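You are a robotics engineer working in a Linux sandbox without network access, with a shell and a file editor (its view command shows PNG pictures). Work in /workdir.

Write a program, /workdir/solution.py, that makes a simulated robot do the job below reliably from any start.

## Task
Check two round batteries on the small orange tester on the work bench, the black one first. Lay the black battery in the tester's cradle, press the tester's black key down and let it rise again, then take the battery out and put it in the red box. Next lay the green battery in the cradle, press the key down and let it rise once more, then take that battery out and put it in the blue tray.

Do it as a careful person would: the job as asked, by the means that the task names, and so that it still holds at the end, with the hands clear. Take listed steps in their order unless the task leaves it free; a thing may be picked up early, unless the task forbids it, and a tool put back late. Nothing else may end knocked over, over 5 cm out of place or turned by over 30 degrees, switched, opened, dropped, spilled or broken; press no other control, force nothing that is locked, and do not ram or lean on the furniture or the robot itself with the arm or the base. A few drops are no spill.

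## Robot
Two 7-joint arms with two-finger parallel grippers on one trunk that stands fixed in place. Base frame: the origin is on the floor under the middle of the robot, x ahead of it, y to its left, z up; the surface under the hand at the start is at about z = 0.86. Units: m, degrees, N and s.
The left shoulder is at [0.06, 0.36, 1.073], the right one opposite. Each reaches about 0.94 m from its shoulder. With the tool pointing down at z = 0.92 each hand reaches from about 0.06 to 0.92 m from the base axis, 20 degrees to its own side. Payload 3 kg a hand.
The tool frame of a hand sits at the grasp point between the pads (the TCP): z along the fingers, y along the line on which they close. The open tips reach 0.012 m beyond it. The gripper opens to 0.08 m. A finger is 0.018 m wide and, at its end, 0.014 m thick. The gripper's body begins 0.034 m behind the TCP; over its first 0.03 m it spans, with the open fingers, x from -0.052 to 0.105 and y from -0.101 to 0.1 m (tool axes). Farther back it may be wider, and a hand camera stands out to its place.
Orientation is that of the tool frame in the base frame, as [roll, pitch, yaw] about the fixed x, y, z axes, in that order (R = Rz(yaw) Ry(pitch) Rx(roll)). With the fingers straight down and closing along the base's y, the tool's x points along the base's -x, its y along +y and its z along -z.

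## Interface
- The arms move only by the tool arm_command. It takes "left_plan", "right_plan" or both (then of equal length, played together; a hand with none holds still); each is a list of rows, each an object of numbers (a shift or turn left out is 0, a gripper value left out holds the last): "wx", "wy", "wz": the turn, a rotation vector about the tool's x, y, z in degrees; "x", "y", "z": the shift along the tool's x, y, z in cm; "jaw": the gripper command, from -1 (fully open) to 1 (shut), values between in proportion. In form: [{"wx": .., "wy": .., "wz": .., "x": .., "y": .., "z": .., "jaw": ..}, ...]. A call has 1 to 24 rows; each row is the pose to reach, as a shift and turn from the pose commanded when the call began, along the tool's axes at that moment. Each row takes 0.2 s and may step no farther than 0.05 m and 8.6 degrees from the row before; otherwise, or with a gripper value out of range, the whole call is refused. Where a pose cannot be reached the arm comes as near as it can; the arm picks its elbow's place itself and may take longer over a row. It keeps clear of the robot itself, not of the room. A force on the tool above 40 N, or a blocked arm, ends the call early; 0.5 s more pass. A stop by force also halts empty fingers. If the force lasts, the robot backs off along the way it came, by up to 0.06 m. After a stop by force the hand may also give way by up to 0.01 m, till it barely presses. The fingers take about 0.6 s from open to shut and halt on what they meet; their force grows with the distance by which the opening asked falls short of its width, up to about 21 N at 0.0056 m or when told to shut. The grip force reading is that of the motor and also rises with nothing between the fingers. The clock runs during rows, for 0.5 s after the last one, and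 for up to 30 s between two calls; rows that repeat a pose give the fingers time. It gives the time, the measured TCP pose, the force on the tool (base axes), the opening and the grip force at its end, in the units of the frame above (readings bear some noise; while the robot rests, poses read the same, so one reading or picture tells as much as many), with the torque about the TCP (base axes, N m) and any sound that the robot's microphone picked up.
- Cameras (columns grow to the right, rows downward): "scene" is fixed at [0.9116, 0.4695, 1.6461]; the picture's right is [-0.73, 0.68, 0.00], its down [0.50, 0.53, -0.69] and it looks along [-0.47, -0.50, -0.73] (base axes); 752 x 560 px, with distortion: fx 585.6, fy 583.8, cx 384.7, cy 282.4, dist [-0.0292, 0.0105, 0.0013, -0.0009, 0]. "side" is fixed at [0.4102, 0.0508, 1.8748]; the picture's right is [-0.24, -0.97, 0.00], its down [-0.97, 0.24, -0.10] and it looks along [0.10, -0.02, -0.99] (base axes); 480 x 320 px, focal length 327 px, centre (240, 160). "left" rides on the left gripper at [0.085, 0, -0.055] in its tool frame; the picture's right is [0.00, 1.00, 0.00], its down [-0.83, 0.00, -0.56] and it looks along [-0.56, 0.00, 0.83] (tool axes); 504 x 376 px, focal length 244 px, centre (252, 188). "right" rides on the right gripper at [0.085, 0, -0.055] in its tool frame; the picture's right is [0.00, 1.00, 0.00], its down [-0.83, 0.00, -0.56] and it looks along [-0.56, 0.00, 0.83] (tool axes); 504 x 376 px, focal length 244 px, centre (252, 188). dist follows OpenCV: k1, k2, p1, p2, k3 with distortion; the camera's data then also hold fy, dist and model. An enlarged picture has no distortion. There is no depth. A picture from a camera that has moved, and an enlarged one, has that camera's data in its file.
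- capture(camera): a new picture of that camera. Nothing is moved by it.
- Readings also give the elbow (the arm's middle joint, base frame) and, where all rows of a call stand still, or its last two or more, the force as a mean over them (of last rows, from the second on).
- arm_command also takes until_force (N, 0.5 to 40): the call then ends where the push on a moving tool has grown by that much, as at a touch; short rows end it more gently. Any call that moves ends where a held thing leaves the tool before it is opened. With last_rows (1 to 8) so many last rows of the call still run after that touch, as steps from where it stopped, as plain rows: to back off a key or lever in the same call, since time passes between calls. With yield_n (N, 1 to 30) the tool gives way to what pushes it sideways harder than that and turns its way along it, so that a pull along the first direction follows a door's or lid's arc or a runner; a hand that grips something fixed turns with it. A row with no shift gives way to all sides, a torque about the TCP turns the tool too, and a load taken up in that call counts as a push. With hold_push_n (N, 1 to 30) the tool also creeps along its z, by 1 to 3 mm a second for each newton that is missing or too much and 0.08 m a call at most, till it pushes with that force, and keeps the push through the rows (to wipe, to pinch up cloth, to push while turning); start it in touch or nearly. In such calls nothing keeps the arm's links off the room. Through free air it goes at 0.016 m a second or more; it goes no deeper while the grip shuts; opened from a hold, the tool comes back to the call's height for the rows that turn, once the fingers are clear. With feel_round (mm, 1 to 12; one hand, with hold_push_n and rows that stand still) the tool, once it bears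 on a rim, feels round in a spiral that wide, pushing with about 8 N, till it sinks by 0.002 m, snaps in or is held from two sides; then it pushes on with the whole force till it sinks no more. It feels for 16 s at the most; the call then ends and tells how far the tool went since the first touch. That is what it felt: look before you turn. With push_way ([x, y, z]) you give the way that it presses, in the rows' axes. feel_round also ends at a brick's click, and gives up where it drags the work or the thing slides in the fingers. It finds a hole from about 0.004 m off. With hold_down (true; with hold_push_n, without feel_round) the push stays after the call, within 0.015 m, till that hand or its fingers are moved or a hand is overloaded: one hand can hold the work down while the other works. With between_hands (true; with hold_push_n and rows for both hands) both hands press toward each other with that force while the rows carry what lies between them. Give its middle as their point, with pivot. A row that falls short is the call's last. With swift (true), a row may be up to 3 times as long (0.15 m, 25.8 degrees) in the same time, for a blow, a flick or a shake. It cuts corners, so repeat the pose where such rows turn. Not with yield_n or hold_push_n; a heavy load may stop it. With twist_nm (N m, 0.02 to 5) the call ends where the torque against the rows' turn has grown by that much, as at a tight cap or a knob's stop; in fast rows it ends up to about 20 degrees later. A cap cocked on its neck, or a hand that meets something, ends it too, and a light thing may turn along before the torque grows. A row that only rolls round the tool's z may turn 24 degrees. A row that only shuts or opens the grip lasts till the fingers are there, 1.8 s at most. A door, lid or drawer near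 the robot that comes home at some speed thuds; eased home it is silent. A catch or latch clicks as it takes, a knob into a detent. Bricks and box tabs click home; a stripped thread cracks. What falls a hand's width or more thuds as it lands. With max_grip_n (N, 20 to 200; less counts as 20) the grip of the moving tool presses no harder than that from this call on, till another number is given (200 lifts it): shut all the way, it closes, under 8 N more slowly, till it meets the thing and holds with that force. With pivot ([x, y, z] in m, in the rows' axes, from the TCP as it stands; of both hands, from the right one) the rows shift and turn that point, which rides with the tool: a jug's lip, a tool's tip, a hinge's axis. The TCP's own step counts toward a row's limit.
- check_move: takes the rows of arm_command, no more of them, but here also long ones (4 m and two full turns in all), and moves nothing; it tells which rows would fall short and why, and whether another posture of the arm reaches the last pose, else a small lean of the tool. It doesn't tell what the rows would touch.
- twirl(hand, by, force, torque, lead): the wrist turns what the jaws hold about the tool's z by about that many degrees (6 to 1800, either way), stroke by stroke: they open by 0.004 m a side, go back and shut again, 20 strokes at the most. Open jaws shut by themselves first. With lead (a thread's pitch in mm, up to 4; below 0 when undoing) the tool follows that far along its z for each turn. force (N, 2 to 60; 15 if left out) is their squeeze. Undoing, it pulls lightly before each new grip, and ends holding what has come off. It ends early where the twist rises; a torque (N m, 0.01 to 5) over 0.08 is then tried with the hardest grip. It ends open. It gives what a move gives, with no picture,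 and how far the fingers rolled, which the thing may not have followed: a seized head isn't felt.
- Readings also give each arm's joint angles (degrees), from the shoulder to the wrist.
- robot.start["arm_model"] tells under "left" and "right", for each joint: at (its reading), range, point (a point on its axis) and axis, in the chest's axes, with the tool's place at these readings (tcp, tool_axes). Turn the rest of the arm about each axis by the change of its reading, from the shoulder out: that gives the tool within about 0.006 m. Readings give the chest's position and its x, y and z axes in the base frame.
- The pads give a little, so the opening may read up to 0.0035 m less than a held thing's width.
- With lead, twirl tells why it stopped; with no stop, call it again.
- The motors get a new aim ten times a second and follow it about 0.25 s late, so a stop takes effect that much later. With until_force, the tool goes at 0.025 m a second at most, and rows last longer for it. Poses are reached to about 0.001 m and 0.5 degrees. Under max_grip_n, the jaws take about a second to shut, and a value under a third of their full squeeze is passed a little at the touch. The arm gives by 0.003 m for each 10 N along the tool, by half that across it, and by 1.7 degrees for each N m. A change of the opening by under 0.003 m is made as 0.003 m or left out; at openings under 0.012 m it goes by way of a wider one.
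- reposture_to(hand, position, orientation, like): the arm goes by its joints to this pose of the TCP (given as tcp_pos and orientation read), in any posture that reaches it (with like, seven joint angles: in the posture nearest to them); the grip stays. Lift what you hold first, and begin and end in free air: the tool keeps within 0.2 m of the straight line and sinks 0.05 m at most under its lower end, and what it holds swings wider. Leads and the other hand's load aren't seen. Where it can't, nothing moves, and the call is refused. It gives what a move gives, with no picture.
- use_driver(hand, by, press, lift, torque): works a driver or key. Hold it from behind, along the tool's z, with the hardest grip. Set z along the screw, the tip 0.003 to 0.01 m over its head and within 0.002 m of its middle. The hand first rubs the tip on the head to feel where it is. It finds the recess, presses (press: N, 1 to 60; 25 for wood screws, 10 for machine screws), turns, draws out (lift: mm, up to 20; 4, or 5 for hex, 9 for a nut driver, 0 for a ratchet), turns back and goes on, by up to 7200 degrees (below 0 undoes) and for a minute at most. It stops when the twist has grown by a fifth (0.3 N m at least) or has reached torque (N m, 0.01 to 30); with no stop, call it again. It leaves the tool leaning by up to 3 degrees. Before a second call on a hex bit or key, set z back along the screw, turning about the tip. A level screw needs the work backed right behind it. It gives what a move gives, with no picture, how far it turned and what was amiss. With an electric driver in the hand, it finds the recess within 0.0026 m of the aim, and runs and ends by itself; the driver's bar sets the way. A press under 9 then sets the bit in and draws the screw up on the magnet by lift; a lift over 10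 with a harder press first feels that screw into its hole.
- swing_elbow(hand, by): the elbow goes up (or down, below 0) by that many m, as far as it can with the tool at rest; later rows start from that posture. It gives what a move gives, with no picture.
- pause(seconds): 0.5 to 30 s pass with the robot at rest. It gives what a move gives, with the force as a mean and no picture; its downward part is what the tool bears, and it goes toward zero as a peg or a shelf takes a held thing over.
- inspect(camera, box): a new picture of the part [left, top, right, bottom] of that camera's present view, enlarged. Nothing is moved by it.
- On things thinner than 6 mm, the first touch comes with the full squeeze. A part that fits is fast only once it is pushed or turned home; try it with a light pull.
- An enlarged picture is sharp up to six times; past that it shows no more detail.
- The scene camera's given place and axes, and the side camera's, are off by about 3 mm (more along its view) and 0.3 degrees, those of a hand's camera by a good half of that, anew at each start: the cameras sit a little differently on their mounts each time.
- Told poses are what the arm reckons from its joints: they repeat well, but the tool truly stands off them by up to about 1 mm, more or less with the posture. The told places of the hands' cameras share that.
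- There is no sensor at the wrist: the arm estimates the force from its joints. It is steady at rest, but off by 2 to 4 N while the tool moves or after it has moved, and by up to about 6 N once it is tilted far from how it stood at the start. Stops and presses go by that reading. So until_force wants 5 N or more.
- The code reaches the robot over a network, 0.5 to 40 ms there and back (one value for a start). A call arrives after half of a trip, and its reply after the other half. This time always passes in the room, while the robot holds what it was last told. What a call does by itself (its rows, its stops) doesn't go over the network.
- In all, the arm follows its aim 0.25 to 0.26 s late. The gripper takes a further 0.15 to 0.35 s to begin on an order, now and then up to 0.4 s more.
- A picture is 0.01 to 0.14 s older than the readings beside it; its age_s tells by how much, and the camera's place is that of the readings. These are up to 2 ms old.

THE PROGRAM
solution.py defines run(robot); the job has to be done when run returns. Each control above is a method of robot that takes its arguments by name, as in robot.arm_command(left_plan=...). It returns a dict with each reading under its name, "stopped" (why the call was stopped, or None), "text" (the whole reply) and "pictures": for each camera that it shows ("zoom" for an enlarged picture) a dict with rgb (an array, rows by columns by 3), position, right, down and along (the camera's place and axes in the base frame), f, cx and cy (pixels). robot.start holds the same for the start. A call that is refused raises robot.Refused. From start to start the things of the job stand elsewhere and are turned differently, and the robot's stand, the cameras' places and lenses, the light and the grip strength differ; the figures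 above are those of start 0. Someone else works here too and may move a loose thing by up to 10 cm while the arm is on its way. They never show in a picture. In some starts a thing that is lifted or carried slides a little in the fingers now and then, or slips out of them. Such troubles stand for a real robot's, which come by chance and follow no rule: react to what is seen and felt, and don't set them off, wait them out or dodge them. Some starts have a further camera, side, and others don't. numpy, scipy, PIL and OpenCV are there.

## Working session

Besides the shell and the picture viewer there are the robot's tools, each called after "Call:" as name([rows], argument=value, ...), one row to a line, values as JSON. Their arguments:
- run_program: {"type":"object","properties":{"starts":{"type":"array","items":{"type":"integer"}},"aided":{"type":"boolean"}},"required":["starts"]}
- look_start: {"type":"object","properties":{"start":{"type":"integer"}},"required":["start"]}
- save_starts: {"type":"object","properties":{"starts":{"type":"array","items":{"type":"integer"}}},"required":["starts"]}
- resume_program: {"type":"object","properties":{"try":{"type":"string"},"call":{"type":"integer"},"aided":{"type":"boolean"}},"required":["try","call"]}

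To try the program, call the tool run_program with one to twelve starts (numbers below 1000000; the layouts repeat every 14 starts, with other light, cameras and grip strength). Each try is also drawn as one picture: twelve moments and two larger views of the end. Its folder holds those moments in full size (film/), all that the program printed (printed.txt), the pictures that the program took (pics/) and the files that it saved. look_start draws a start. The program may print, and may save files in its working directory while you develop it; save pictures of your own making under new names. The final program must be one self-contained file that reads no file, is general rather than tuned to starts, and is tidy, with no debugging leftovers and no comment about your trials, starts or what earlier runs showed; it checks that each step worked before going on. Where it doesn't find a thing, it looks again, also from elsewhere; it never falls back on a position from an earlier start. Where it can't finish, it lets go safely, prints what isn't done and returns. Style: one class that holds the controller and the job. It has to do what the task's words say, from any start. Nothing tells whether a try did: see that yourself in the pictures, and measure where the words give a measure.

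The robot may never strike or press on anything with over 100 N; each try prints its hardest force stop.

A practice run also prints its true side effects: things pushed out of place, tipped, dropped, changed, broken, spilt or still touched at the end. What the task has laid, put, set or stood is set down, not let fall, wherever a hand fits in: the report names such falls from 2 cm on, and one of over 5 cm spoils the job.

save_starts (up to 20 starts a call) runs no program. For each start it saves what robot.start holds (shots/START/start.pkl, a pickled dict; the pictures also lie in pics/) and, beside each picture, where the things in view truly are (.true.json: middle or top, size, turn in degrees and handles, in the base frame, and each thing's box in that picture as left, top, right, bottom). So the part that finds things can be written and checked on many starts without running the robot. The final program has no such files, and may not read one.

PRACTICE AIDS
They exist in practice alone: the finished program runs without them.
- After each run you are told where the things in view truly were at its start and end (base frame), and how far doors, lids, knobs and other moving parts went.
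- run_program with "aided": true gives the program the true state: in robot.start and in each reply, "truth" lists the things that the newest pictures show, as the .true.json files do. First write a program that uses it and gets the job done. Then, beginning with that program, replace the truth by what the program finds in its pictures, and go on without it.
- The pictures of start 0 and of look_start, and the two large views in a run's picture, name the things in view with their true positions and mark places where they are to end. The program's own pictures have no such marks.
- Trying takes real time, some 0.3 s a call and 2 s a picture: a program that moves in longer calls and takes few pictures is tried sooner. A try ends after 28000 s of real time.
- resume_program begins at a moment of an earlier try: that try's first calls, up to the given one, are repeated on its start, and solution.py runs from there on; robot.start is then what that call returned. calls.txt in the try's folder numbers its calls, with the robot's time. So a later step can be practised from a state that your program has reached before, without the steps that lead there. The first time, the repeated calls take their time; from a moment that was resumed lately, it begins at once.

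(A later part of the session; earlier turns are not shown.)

View /workdir/w/a.png

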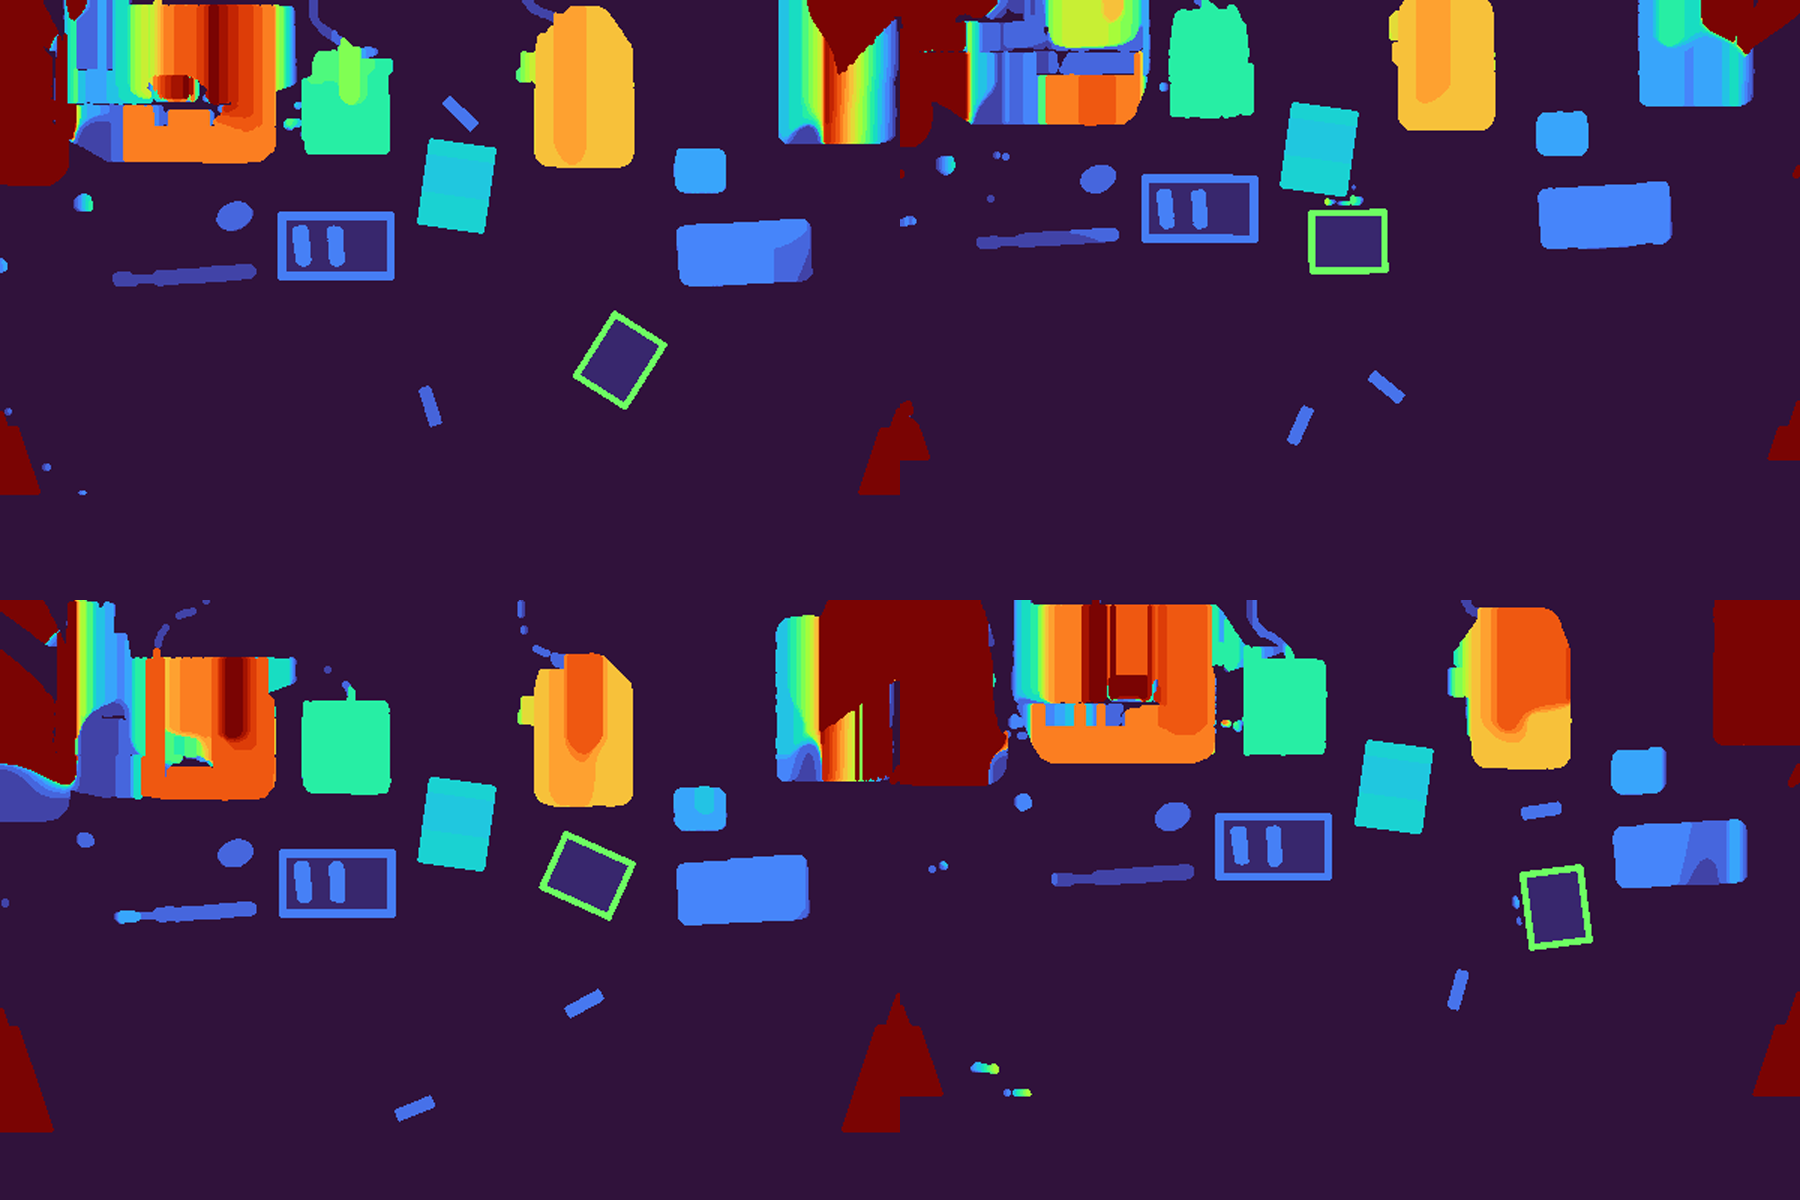

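```bash
cd /workdir; ls; ls w; wc -l w/sol.py; sed -n 1,420p w/sol.py
```

```text
pics
runs
shots
solution.py
start0
w
a.png
b.png
base.py
black.png
cal.py
cal2.py
calib.pkl
col.py
core1.py
data.py
dbg1.py
dev1.py
ds.py
eng.py
green.png
handpic.py
hm.py
ih.py
logs.py
mont.py
o.py
o1.txt
o2.txt
off.py
sc0.png
sc1.png
sc2.png
sc3.png
sol.py
t1.py
tester.png
tf.py
tv.py
vis.py
972 w/sol.py
"""Check two batteries on the bench tester; the black one then goes in the red box, the green one in the blue tray.

The hand cameras survey the bench, which gives the things of the job and a height map of everything else.
Each thing is measured again from close by just before it is used, and each step is checked before the next.

A hand's pose is [x, y, z, spin, pitch, roll]: with all angles 0 the fingers point down and close along y,
and pitch leans them forward. A thing's pose is [x, y, z, yaw, slope]: a battery's is that of its middle and
points to its plus end, the others' are taken at their foot. Lengths are in metres and angles in degrees.
"""
import contextlib
import itertools
from types import SimpleNamespace

import cv2
import numpy as np
from scipy.ndimage import gaussian_filter1d
from scipy.spatial.transform import Rotation

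# The robot.
HANDS = {'left': 1, 'right': -1}
DOWN = np.diag([-1.0, 1.0, -1.0])
UP = np.array([0, 0, 1.0, 0, 0, 0])
TIP = 0.012
MAX_STRETCH, MAX_TWIST = 0.712, 148
OPEN, PEEP, ACROSS, ENDWISE = 0.08, 0.05, 0.022, 0.066
MOUNT = np.array([0.085, 0, -0.055])
CAMERA_AXES = np.array([[0, 1, 0], [-0.8268, 0, -0.5625], [-0.5625, 0, 0.8268]]).T
PARK = np.array([0.33, 0.60, 1.12, 0, 0, 0])
LOOKOUTS = np.array([(0.40, 0.22, 1.12, 0, -15, 0), (0.60, 0.32, 1.10, 0, -15, 0), (0.78, 0.29, 1.07, 0, -5, 0),
                     (0.79, 0.26, 1.07, -80, -5, 0), (0.78, 0.16, 1.07, -160, -5, 0), (0.72, 0.00, 1.07, -90, -8, 0),
                     (0.55, 0.04, 1.09, -40, -12, 0)])
LOOKOUT_SHIFTS = np.array([(0, 0, 0, 0, 0, 0), (-0.05, 0.02, 0, 25, 0, 0), (0.02, -0.06, 0.02, -20, 0, 0)])

# The things.
BENCH, BENCH_COLOUR = 0.86, np.array([175.0, 135.0, 90.0])
SORTING = {'black': 'box', 'green': 'tray'}
RADIUS, LENGTH, BAND = 0.0067, 0.05, 0.011
TESTER_SIZE, TESTER_HEIGHT, WALL_HEIGHT, SEAT_HEIGHT = (0.110, 0.085), 0.030, 0.028, 0.022
CRADLE, CRADLE_LENGTH = np.array([0.012, 0.020]), 0.054
KEY, KEY_RADIUS, KEY_HEIGHT = np.array([0.018, -0.020]), 0.011, 0.032
DISPLAY, DISPLAY_SIZE = np.array([-0.040, 0.0]), (0.0196, 0.0536)
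CONTAINERS = {'box': SimpleNamespace(colour='red', size=(0.100, 0.080), height=0.045, floor=0.003, wall=0.004),
              'tray': SimpleNamespace(colour='blue', size=(0.150, 0.085), height=0.016, floor=0.003, wall=0.006)}

# The height map, and the margins that a hand should keep from what it shows.
CELL, ORIGIN, SHAPE = 0.002, np.array([0.2, -0.6]), (400, 600)
MARGINS = (0.002, 0.005, 0.009, 0.015)

# Mixes of red, green and blue that rise across an edge: into a thing of that colour, or out of a battery's body.
TINTS = {'red': np.array([0.5, -1, 0]), 'blue': np.array([-1, 0, 1]), 'grey': np.array([-1, 0, 1]),
         'white': np.array([0, 0, 1]), 'light': np.ones(3) / 3,
         'black': np.array([0.8, 0, 0.2]), 'green': np.array([0.5, -1, 0.5])}


# -------------------------------------------------------------------------------------------------- geometry
def wrap(angle):
    return (np.asarray(angle) + 180.0) % 360.0 - 180.0


def ramp(value, zero, one):
    return np.clip((value - zero) / (one - zero), 0, 1)


def combinations(*choices):
    return np.array(list(itertools.product(*choices)), float)


def lattice(xs, ys, zs, step=0.008):
    return combinations(*[np.linspace(a, b, 1 + int(np.ceil(abs(b - a) / step))) for a, b in (xs, ys, zs)])


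def direction(yaw, slope=0.0):
    yaw, slope = np.radians(yaw), np.radians(slope)
    return np.array([np.cos(yaw) * np.cos(slope), np.sin(yaw) * np.cos(slope), np.sin(slope)])


def on_thing(thing, offset, height=0.0):
    return thing[:3] + offset[0] * direction(thing[3]) + offset[1] * direction(thing[3] + 90) + [0, 0, height]


def within(thing, size, points, offset=(0, 0)):
    """Which points lie over a rectangle of that size on the thing."""
    points = points[..., :2] - on_thing(thing, offset)[:2]
    return ((np.abs(points @ direction(thing[3])[:2]) <= size[0] / 2)
            & (np.abs(points @ direction(thing[3] + 90)[:2]) <= size[1] / 2))


def grid(origin, shape):
    return origin + CELL * np.moveaxis(np.indices(shape), 0, -1)


def attitude(pose):
    pose = np.asarray(pose, float)
    angles = np.stack([pose[..., 3], pose[..., 5], -pose[..., 4]], -1)
    return Rotation.from_euler('ZXY', angles, degrees=True).as_matrix() @ DOWN


def mirrored(hand, pose):
    """A pose given for the left hand, for either hand."""
    return pose * [1, HANDS[hand], 1, HANDS[hand], 1, 1]


def shoulder(hand):
    return np.array([0.06, 0.36 * HANDS[hand], 1.073])


def arm_strain(hand, poses):
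    """How far the poses stretch the arm, and how far they twist its wrist from the middle of its range."""
    arm = np.einsum('...ji,...j->...i', attitude(poses), poses[..., :3] - shoulder(hand))
    stretch = np.hypot(np.hypot(arm[..., 0], arm[..., 1]) - 0.088, arm[..., 2] - 0.207)
    return stretch, wrap(np.degrees(np.arctan2(arm[..., 1], -arm[..., 0])) - 45 * HANDS[hand])


def wound(hand, pose):
    """The pose with its spin counted the way that the wrist gets there."""
    outward = pose[:2] - shoulder(hand)[:2]
    spin = np.degrees(np.arctan2(outward[1], outward[0])) - 45 * HANDS[hand] - arm_strain(hand, pose)[1]
    return np.r_[pose[:3], pose[3] + 360 * np.round((spin - pose[3]) / 360), pose[4:]]


def within_reach(hand, pose):
    pose = np.array(pose, float)
    outward = pose[:2] - shoulder(hand)[:2]
    for _ in range(3):
        pose[:2] -= max(0.0, arm_strain(hand, pose)[0] - MAX_STRETCH) * outward / np.linalg.norm(outward)
    return pose


def tip_drop(pitch):
    """How far below the grasp point the finger tips end."""
    return TIP * np.cos(np.radians(pitch)) + 0.009 * np.abs(np.sin(np.radians(pitch)))


def bite(pitch):
    """Where along their width the pads of a leaning hand reach deepest."""
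    return 0.006 * np.clip(pitch / 8.0, -1, 1)


def finger_points(gap):
    one = np.vstack([lattice((-0.009, 0.009), (gap / 2, gap / 2 + 0.014), (TIP, TIP), 0.005),
                     lattice((-0.011, 0.011), (gap / 2 + 0.020, gap / 2 + 0.020), (-0.014, -0.014)),
                     lattice((-0.011, 0.011), (gap / 2 + 0.027, gap / 2 + 0.027), (-0.022, -0.022))])
    return np.vstack([one, one * [1, -1, 1]])


PALM = np.vstack([lattice((-0.019, 0.019), (-0.098, 0.098), (-0.031, -0.031)),
                  lattice((-0.022, 0.022), (-0.103, 0.103), (-0.042, -0.042)),
                  lattice((-0.031, 0.031), (-0.103, 0.103), (-0.077, -0.077), 0.015),
                  lattice((-0.052, -0.028), (-0.018, 0.018), (-0.041, -0.041)),
                  lattice((0.070, 0.105), (-0.014, 0.014), (-0.043, -0.043))])


def hand_points(gap, held=None):
    """Points on the underside of the hand and of the battery that it holds, in the tool's frame."""
    points = [PALM, finger_points(gap)]
    if held:
        points.append(held.centre + np.linspace(-LENGTH / 2, LENGTH / 2, 9)[:, None] * held.axis + [0, 0, RADIUS])
    return np.vstack(points)


# -------------------------------------------------------------------------------------------------- pictures
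def camera(picture, position, axes, gain=1.0):
    return SimpleNamespace(position=position, axes=axes, f=picture['f'], rgb=(picture['rgb'] * gain).astype(np.float32),
                           centre=np.array([picture['cx'], picture['cy']]) - 0.5)


def project(view, points):
    local = (np.asarray(points) - view.position) @ view.axes
    return view.centre + view.f * local[..., :2] / np.maximum(local[..., 2:], 1e-3)


def sample(image, pixels):
    """The image at the pixels; NaN stands for what a picture doesn't show."""
    flat = pixels.reshape(len(pixels), -1, 2).astype(np.float32)
    values = cv2.remap(image, flat, None, cv2.INTER_LINEAR, borderValue=(np.nan,) * 4)
    return values.reshape(pixels.shape[:-1] + image.shape[2:])


def from_above(view, image, origin, shape, z):
    """An image taken in the view, laid on a level grid."""
    lens = np.array([[view.f, 0, view.centre[0]], [0, view.f, view.centre[1]], [0, 0, 1]])
    plane = np.array([[0, CELL, 0], [CELL, 0, 0], np.r_[origin, z] - view.position]).T
    return cv2.warpPerspective(image, lens @ view.axes.T @ plane, shape[::-1],
                               flags=cv2.INTER_LINEAR | cv2.WARP_INVERSE_MAP, borderValue=(np.nan,) * 4)


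def steepness(view, points):
    """The squared cosine of the angle from upright at which the view sees points on the bench."""
    rise = (view.position[2] - BENCH) ** 2
    return (rise / (rise + np.sum((points[..., :2] - view.position[:2]) ** 2, -1))).astype(np.float32)


def colour_share(view, colour):
    """How well each pixel matches the colour, from 0 to 1."""
    lab = cv2.cvtColor(np.clip(np.nan_to_num(view.rgb) / 255, 0, 1), cv2.COLOR_RGB2Lab)
    light, a, b = np.moveaxis(lab + 0 * view.rgb, -1, 0)
    grey = ramp(np.hypot(a, b - 6), 19, 11)
    return dict(red=ramp(a, 12, 24) * ramp(a - 0.7 * b, 0, 8), blue=ramp(b, -8, -18),
                orange=ramp(a, 11, 19) * ramp(b, 33, 43), green=ramp(a, -3, -14) * ramp(b, 2, 12),
                grey=grey, black=grey * ramp(light, 55, 30), white=grey * ramp(light, 40, 62))[colour]


def colour_map(views, colour, origin, shape, levels):
    """How much of the colour stands at all the levels over a grid, mostly by the steepest views."""
    total, weight, cells = 0.0, 0.0, grid(origin, shape)
    for view in views:
        image = colour_share(view, colour)
        share = np.min([from_above(view, image, origin, shape, z) for z in levels], 0)
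        trust = steepness(view, cells) ** 6 * np.isfinite(share)
        total, weight = total + np.nan_to_num(share) * trust, weight + trust
    return total / np.where(weight > 0, weight, np.nan)


def relief(views):
    """Heights over the bench: where the views don't see bare wood, the level at which they agree best."""
    images = []
    for view in views:
        red, green, blue = np.moveaxis(np.log(cv2.GaussianBlur(view.rgb, (0, 0), 1.5) + 8), -1, 0)
        wood = (red - green > 0.035 + 0.4 * (green - blue)) & (red - green < 0.4) & (np.abs(green - blue - 0.42) < 0.2)
        images.append(np.dstack([np.log(cv2.GaussianBlur(view.rgb, (0, 0), 1.0) + 20), wood]))
    trusts = [steepness(view, grid(ORIGIN, SHAPE)) ** 2 for view in views]
    levels = np.arange(0.003, 0.1, 0.005, dtype=np.float32)
    solid, solids, misfits = True, [], []
    for level in levels:
        weight, self_weight, total, squares = 1e-6, 0.0, 0.0, 0.0
        for view, image, trust in zip(views, images, trusts):
            seen = from_above(view, image, ORIGIN, SHAPE, BENCH + level)
            trust = trust * np.isfinite(seen[..., 0])
            seen = cv2.patchNaNs(seen, 0)
            weight, self_weight, total = weight + trust, self_weight + trust ** 2, total + seen * trust[..., None]
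            squares = squares + trust * np.einsum('ijk,ijk->ij', seen[..., :3], seen[..., :3])
        solid = solid & (total[..., 3] < 0.3 * weight)
        scatter = np.maximum(squares - np.sum(total[..., :3] ** 2, -1) / weight, 0) + 0.001
        misfit = np.sqrt(scatter / np.maximum(weight - self_weight / weight, 1e-4))
        solids.append(solid)
        misfits.append(cv2.GaussianBlur(np.where(solid, np.minimum(misfit, 0.6), 0.6) * solids[0], (0, 0), 10))
    likely = (misfits <= 1.05 * np.min(misfits, 0)) * levels[:, None, None]
    heights = np.minimum(likely.max(0), (solids * levels[:, None, None]).max(0)) + 0.004
    return heights * cv2.morphologyEx(solids[0].astype(np.uint8), cv2.MORPH_OPEN, np.ones((3, 3), np.uint8))


def likeness(patch, other):
    return cv2.matchTemplate(patch, other[8:-8, 8:-8], cv2.TM_CCOEFF_NORMED).max()


# -------------------------------------------------------------------------------------------------- edge models
def pieces(*lines):
    """Cut (tint, polyline) pairs into straight pieces; facing along a piece, the tint is higher on its left."""
    ends = np.concatenate([np.stack([line[:-1], line[1:]], 1) for _, line in lines])
    return ends, np.concatenate([np.tile(tint, (len(line) - 1, 1)) for tint, line in lines])


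def rectangle(size, centre, corner):
    """The sides of a rectangle, anticlockwise and short of its corners."""
    x, y = np.divide(size, 2)
    sides = [((-x + corner, -y), (x - corner, -y)), ((x, -y + corner), (x, y - corner))]
    return [centre + sign * np.linspace(a, b, 5) for sign in (1, -1) for a, b in sides]


def outline(thing, view, tint, lines, low, high):
    """The outline of an upright wall: its foot where it faces the camera, and its top elsewhere."""
    axes = np.array([direction(thing[3]), direction(thing[3] + 90)])
    ends, tints = pieces(*[(tint, thing[:3] + line @ axes) for line in lines])
    facing = np.cross(ends[:, 1] - ends[:, 0], view.position - ends[:, 0])[:, 2] < 0
    ends[..., 2] += np.where(facing, low, high)[:, None]
    return ends, tints


def battery_edges(colour, battery, view, radius=0.00695, end=0.0245):
    axis, ray = direction(battery[3], battery[4]), view.position - battery[:3]
    ray -= (ray @ axis) * axis
    facing, limb = ray / np.linalg.norm(ray), np.arccos(radius / np.linalg.norm(ray))

    def curve(along, around):
        along, around = np.reshape(along, (-1, 1)), np.reshape(around, (-1, 1))
        return battery[:3] + along * axis + radius * (np.cos(around) * facing + np.sin(around) * np.cross(facing, axis))

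    body, band, arc = np.linspace(-0.023, 0.009, 6), np.linspace(0.013, 0.023, 3), np.linspace(-1.2, 1.2, 7)
    tint, white = TINTS[colour], TINTS['white']
    return pieces((tint, curve(body, limb)), (-tint, curve(body, -limb)), (-white, curve(band, limb)),
                  (white, curve(band, -limb)), (tint, curve(-end, arc)), (-tint, curve(BAND, arc)), (white, curve(end, arc)))


def pad_edges(shift):
    """The edges of the open pads in the tool's frame, for a camera that is shifted on its mount."""
    lines = [np.linspace((0.009, 0.0491, 0.008), (0.009, 0.0491, -0.003), 4),
             np.linspace((0.007, 0.0482, -0.0055), (-0.007, 0.0483, -0.0055), 4),
             np.linspace((0.009, 0.042, 0.0092), (0.009, 0.047, 0.0092), 3)]
    return pieces(*[(TINTS['light'], side - shift) for line in lines for side in (line, line[::-1] * [1, -1, 1])])


def edges(name, pose, view):
    if name == 'pads':
        return pad_edges(pose)
    if name in SORTING:
        return battery_edges(name, pose, view)
    if name in CONTAINERS:
        kind = CONTAINERS[name]
        return outline(pose, view, TINTS[kind.colour], rectangle(kind.size, 0, 0.012), 0.001, kind.height - 0.002)
    key = KEY + KEY_RADIUS * np.array([direction(turn)[:2] for turn in range(0, 361, 30)])
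    parts = [outline(pose, view, TINTS['grey'], rectangle(DISPLAY_SIZE, DISPLAY, 0.002), TESTER_HEIGHT, TESTER_HEIGHT),
             outline(pose, view, TINTS['grey'], [key], WALL_HEIGHT, KEY_HEIGHT)]
    return [np.concatenate(part) for part in zip(*parts)]


def trace(view, ends, tints, reach):
    """Look across each piece for its edge: the pixel, the normal over its noise, and how clear it is (NaN if hidden)."""
    pixels = project(view, ends)
    along = pixels[:, 1] - pixels[:, 0]
    normal = along[:, ::-1] * [1, -1] / np.maximum(np.linalg.norm(along, axis=1, keepdims=True), 1e-6)
    scale = view.f / np.linalg.norm(ends.mean(1) - view.position, axis=1)
    steps, spans = np.linspace(-1, 1, 41), np.maximum(reach * scale, 3.0)
    across = (steps * spans[:, None])[:, None, :, None] * normal[:, None, None]
    spots = pixels[:, None, None, 0] + np.linspace(0.05, 0.95, 8)[:, None, None] * along[:, None, None] + across
    profiles = np.einsum('spkc,sc->sk', sample(view.rgb, spots), tints) / 8
    rise = np.nan_to_num([blur * gaussian_filter1d(profile, blur, order=1, mode='nearest')
                          for profile, blur in zip(profiles, np.maximum(1.0, 20 / spans))])
    best = (rise * (1 - 0.4 * steps ** 2))[:, 1:-1].argmax(1) + 1
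    before, peak, after = (rise[np.arange(len(rise)), best + k] for k in (-1, 0, 1))
    shift = np.clip(0.5 * (before - after) / np.minimum(before - 2 * peak + after, -1e-9), -1, 1)
    found = pixels.mean(1) + ((steps[best] + shift / 20) * spans)[:, None] * normal
    return found, normal / np.hypot(0.5, 0.00015 * scale)[:, None], ramp(peak, 0, 8) + 0 * profiles.sum(1)


def fit(name, start, spread, views, reaches=(0.005, 0.003, 0.0015, 0.001)):
    """Move a model by about its spread until its edges lie on those in the views; also tell what share of them do."""
    spread, moved = np.array(spread), np.zeros(len(start))

    def misses(trial):
        middles = [project(view, edges(name, start + spread * trial, view)[0]).mean(1) for view in views]
        return np.sum((np.concatenate(middles) - found) * normals, 1)

    for reach in reaches:
        traces = [trace(view, *edges(name, start + spread * moved, view), reach) for view in views]
        found, normals, clear = (np.concatenate(part) for part in zip(*traces))
        slopes = np.stack([misses(moved + 0.01 * unit) - misses(moved) for unit in np.eye(len(moved))], 1) / 0.01
        for width in (8.0, 4.0, 2.0, 1.5, 1.5):
            miss = misses(moved)
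            weighted = slopes.T * np.nan_to_num(clear) / (1 + (miss / width) ** 2) ** 2
            moved -= np.linalg.solve(weighted @ slopes + np.eye(len(moved)), weighted @ miss + moved)
    hits = np.nansum(clear * (np.abs(misses(moved)) < 2.5))
    return start + spread * moved, hits / max(np.isfinite(clear).sum(), len(clear) / 2)


# -------------------------------------------------------------------------------------------------- finding things
def border(x, y, width):
    return [(-x, x, y - width, y), (-x, x, -y, width - y), (-x, width - x, -y, y), (x - width, x, -y, y)]


def battery_looks(body, like_body):
    return [(body, 0, 1, [(-22, -8, -5, 5)]), (body, 0, 1, [(-5, 9, -5, 5)]), ('white', 0, 1, [(14, 22, -4, 4)]),
            *[(like_body, 1.3, 0, [box]) for box in ((-22, 9, 11, 14), (-22, 9, -14, -11), (-34, -30, -5, 5))],
            *[('white', 1.1, 0, [box]) for box in ((12, 24, 11, 14), (12, 24, -14, -11), (30, 34, -5, 5))]]


# For each thing: the levels at which it is looked at, and its parts as
# (colour, the share of it that scores 0, the share that scores 1, boxes in millimetres).
LOOKS = {'black': ([0.003], battery_looks('black', 'grey')),
         'green': ([0.003], battery_looks('green', 'green')),
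         'tester': ([0.03], [('orange', 0, 0.9, [(-52, 52, -40, 40)]), ('orange', 1, 0, [(-47, -33, -24, 24)]),
                             ('grey', -0.3, 1, [(12, 24, -26, -14)]), ('orange', 1.5, 0, border(65, 53, 7))]),
         'box': ([0.005, 0.044], [('red', 0, 1, border(47, 37, 7)), ('red', 1, 0, border(60, 50, 7))]),
         'tray': ([0.003, 0.015], [('blue', 0, 1, border(72, 39, 7)), ('blue', 1, 0, border(85, 53, 7))])}


def search(name, views, low, high, z):
    """The few poses at that height, between two corners, at which the views look most like the thing, with scores."""
    levels, parts = LOOKS[name]
    spots = [np.vstack([lattice(box[:2], box[2:], (0, 0), 4 if name in SORTING else 7) for box in boxes]) / 1000
             for *_, boxes in parts]
    rim = 1 + int(np.linalg.norm(np.vstack(spots), axis=1).max() / CELL)
    origin, shape = low - rim * CELL, tuple(np.rint((high - low) / CELL).astype(int) + 2 * rim)
    maps = {colour: colour_map(views, colour, origin, shape, np.add(z, levels)) for colour in {part[0] for part in parts}}
    nearby = cv2.blur(np.nan_to_num(maps[parts[0][0]]), (rim // 2,) * 2)
    cells = rim + np.argwhere(nearby[rim:-rim, rim:-rim] > 0.1)
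    yaws = np.arange(0, 180 if name in CONTAINERS else 360, 6)
    scores = np.ones((len(cells), len(yaws)))
    for score, yaw in zip(scores.T, yaws):
        for (colour, zero, one, _), points in zip(parts, spots):
            offsets = np.rint(points[:, :2] @ [direction(yaw)[:2], direction(yaw + 90)[:2]] / CELL).astype(int)
            values = maps[colour].take((cells @ (shape[1], 1))[:, None] + offsets @ (shape[1], 1))
            shown = np.isfinite(values).sum(1)
            trust = ramp(shown / len(points), 0.1, 0.4)
            score *= trust * ramp(np.nansum(values, 1) / np.maximum(shown, 1), zero, one) + 0.5 * (1 - trust)
    found, places = [], origin + CELL * cells
    while scores.any() and len(found) < (3 if name in SORTING else 1):
        place, turn = np.unravel_index(scores.argmax(), scores.shape)
        found.append((scores[place, turn], np.r_[places[place], z, yaws[turn], 0]))
        scores[np.linalg.norm(places - places[place], axis=1) < 0.012] = 0
    return found


def locate(name, views, areas):
    """The thing's pose: found by its colours in one of the areas (corner, corner, height), then fitted by its edges."""
    spread = (0.004, 0.004, 0.002, 8, 4) if name in SORTING else (0.004, 0.004, 0.0005, 4, 0)
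    best, highest = None, 0.0
    for score, guess in itertools.chain(*(search(name, views, *area) for area in areas)):
        showing = [view for view in views if np.isfinite(sample(view.rgb, project(view, guess[None, :3]))).all()]
        pose, quality = fit(name, guess, spread, sorted(showing or views, key=lambda view: -steepness(view, guess))[:4])
        TRACE(name, score, quality, pose)
        if score > 0.1 and quality > 0.4 and score * quality ** 2 > highest:
            best, highest = pose, score * quality ** 2
    if best is None:
        raise RuntimeError(f'{title(name)} is not to be seen')
    return best


def title(name):
    return f'the {name} battery' if name in SORTING else f'the {name}'


def TRACE(*a):
    pass


# -------------------------------------------------------------------------------------------------- the job
class BatteryCheck:
    def __init__(self, robot):
        self.robot = robot
        self.reply = robot.start
```

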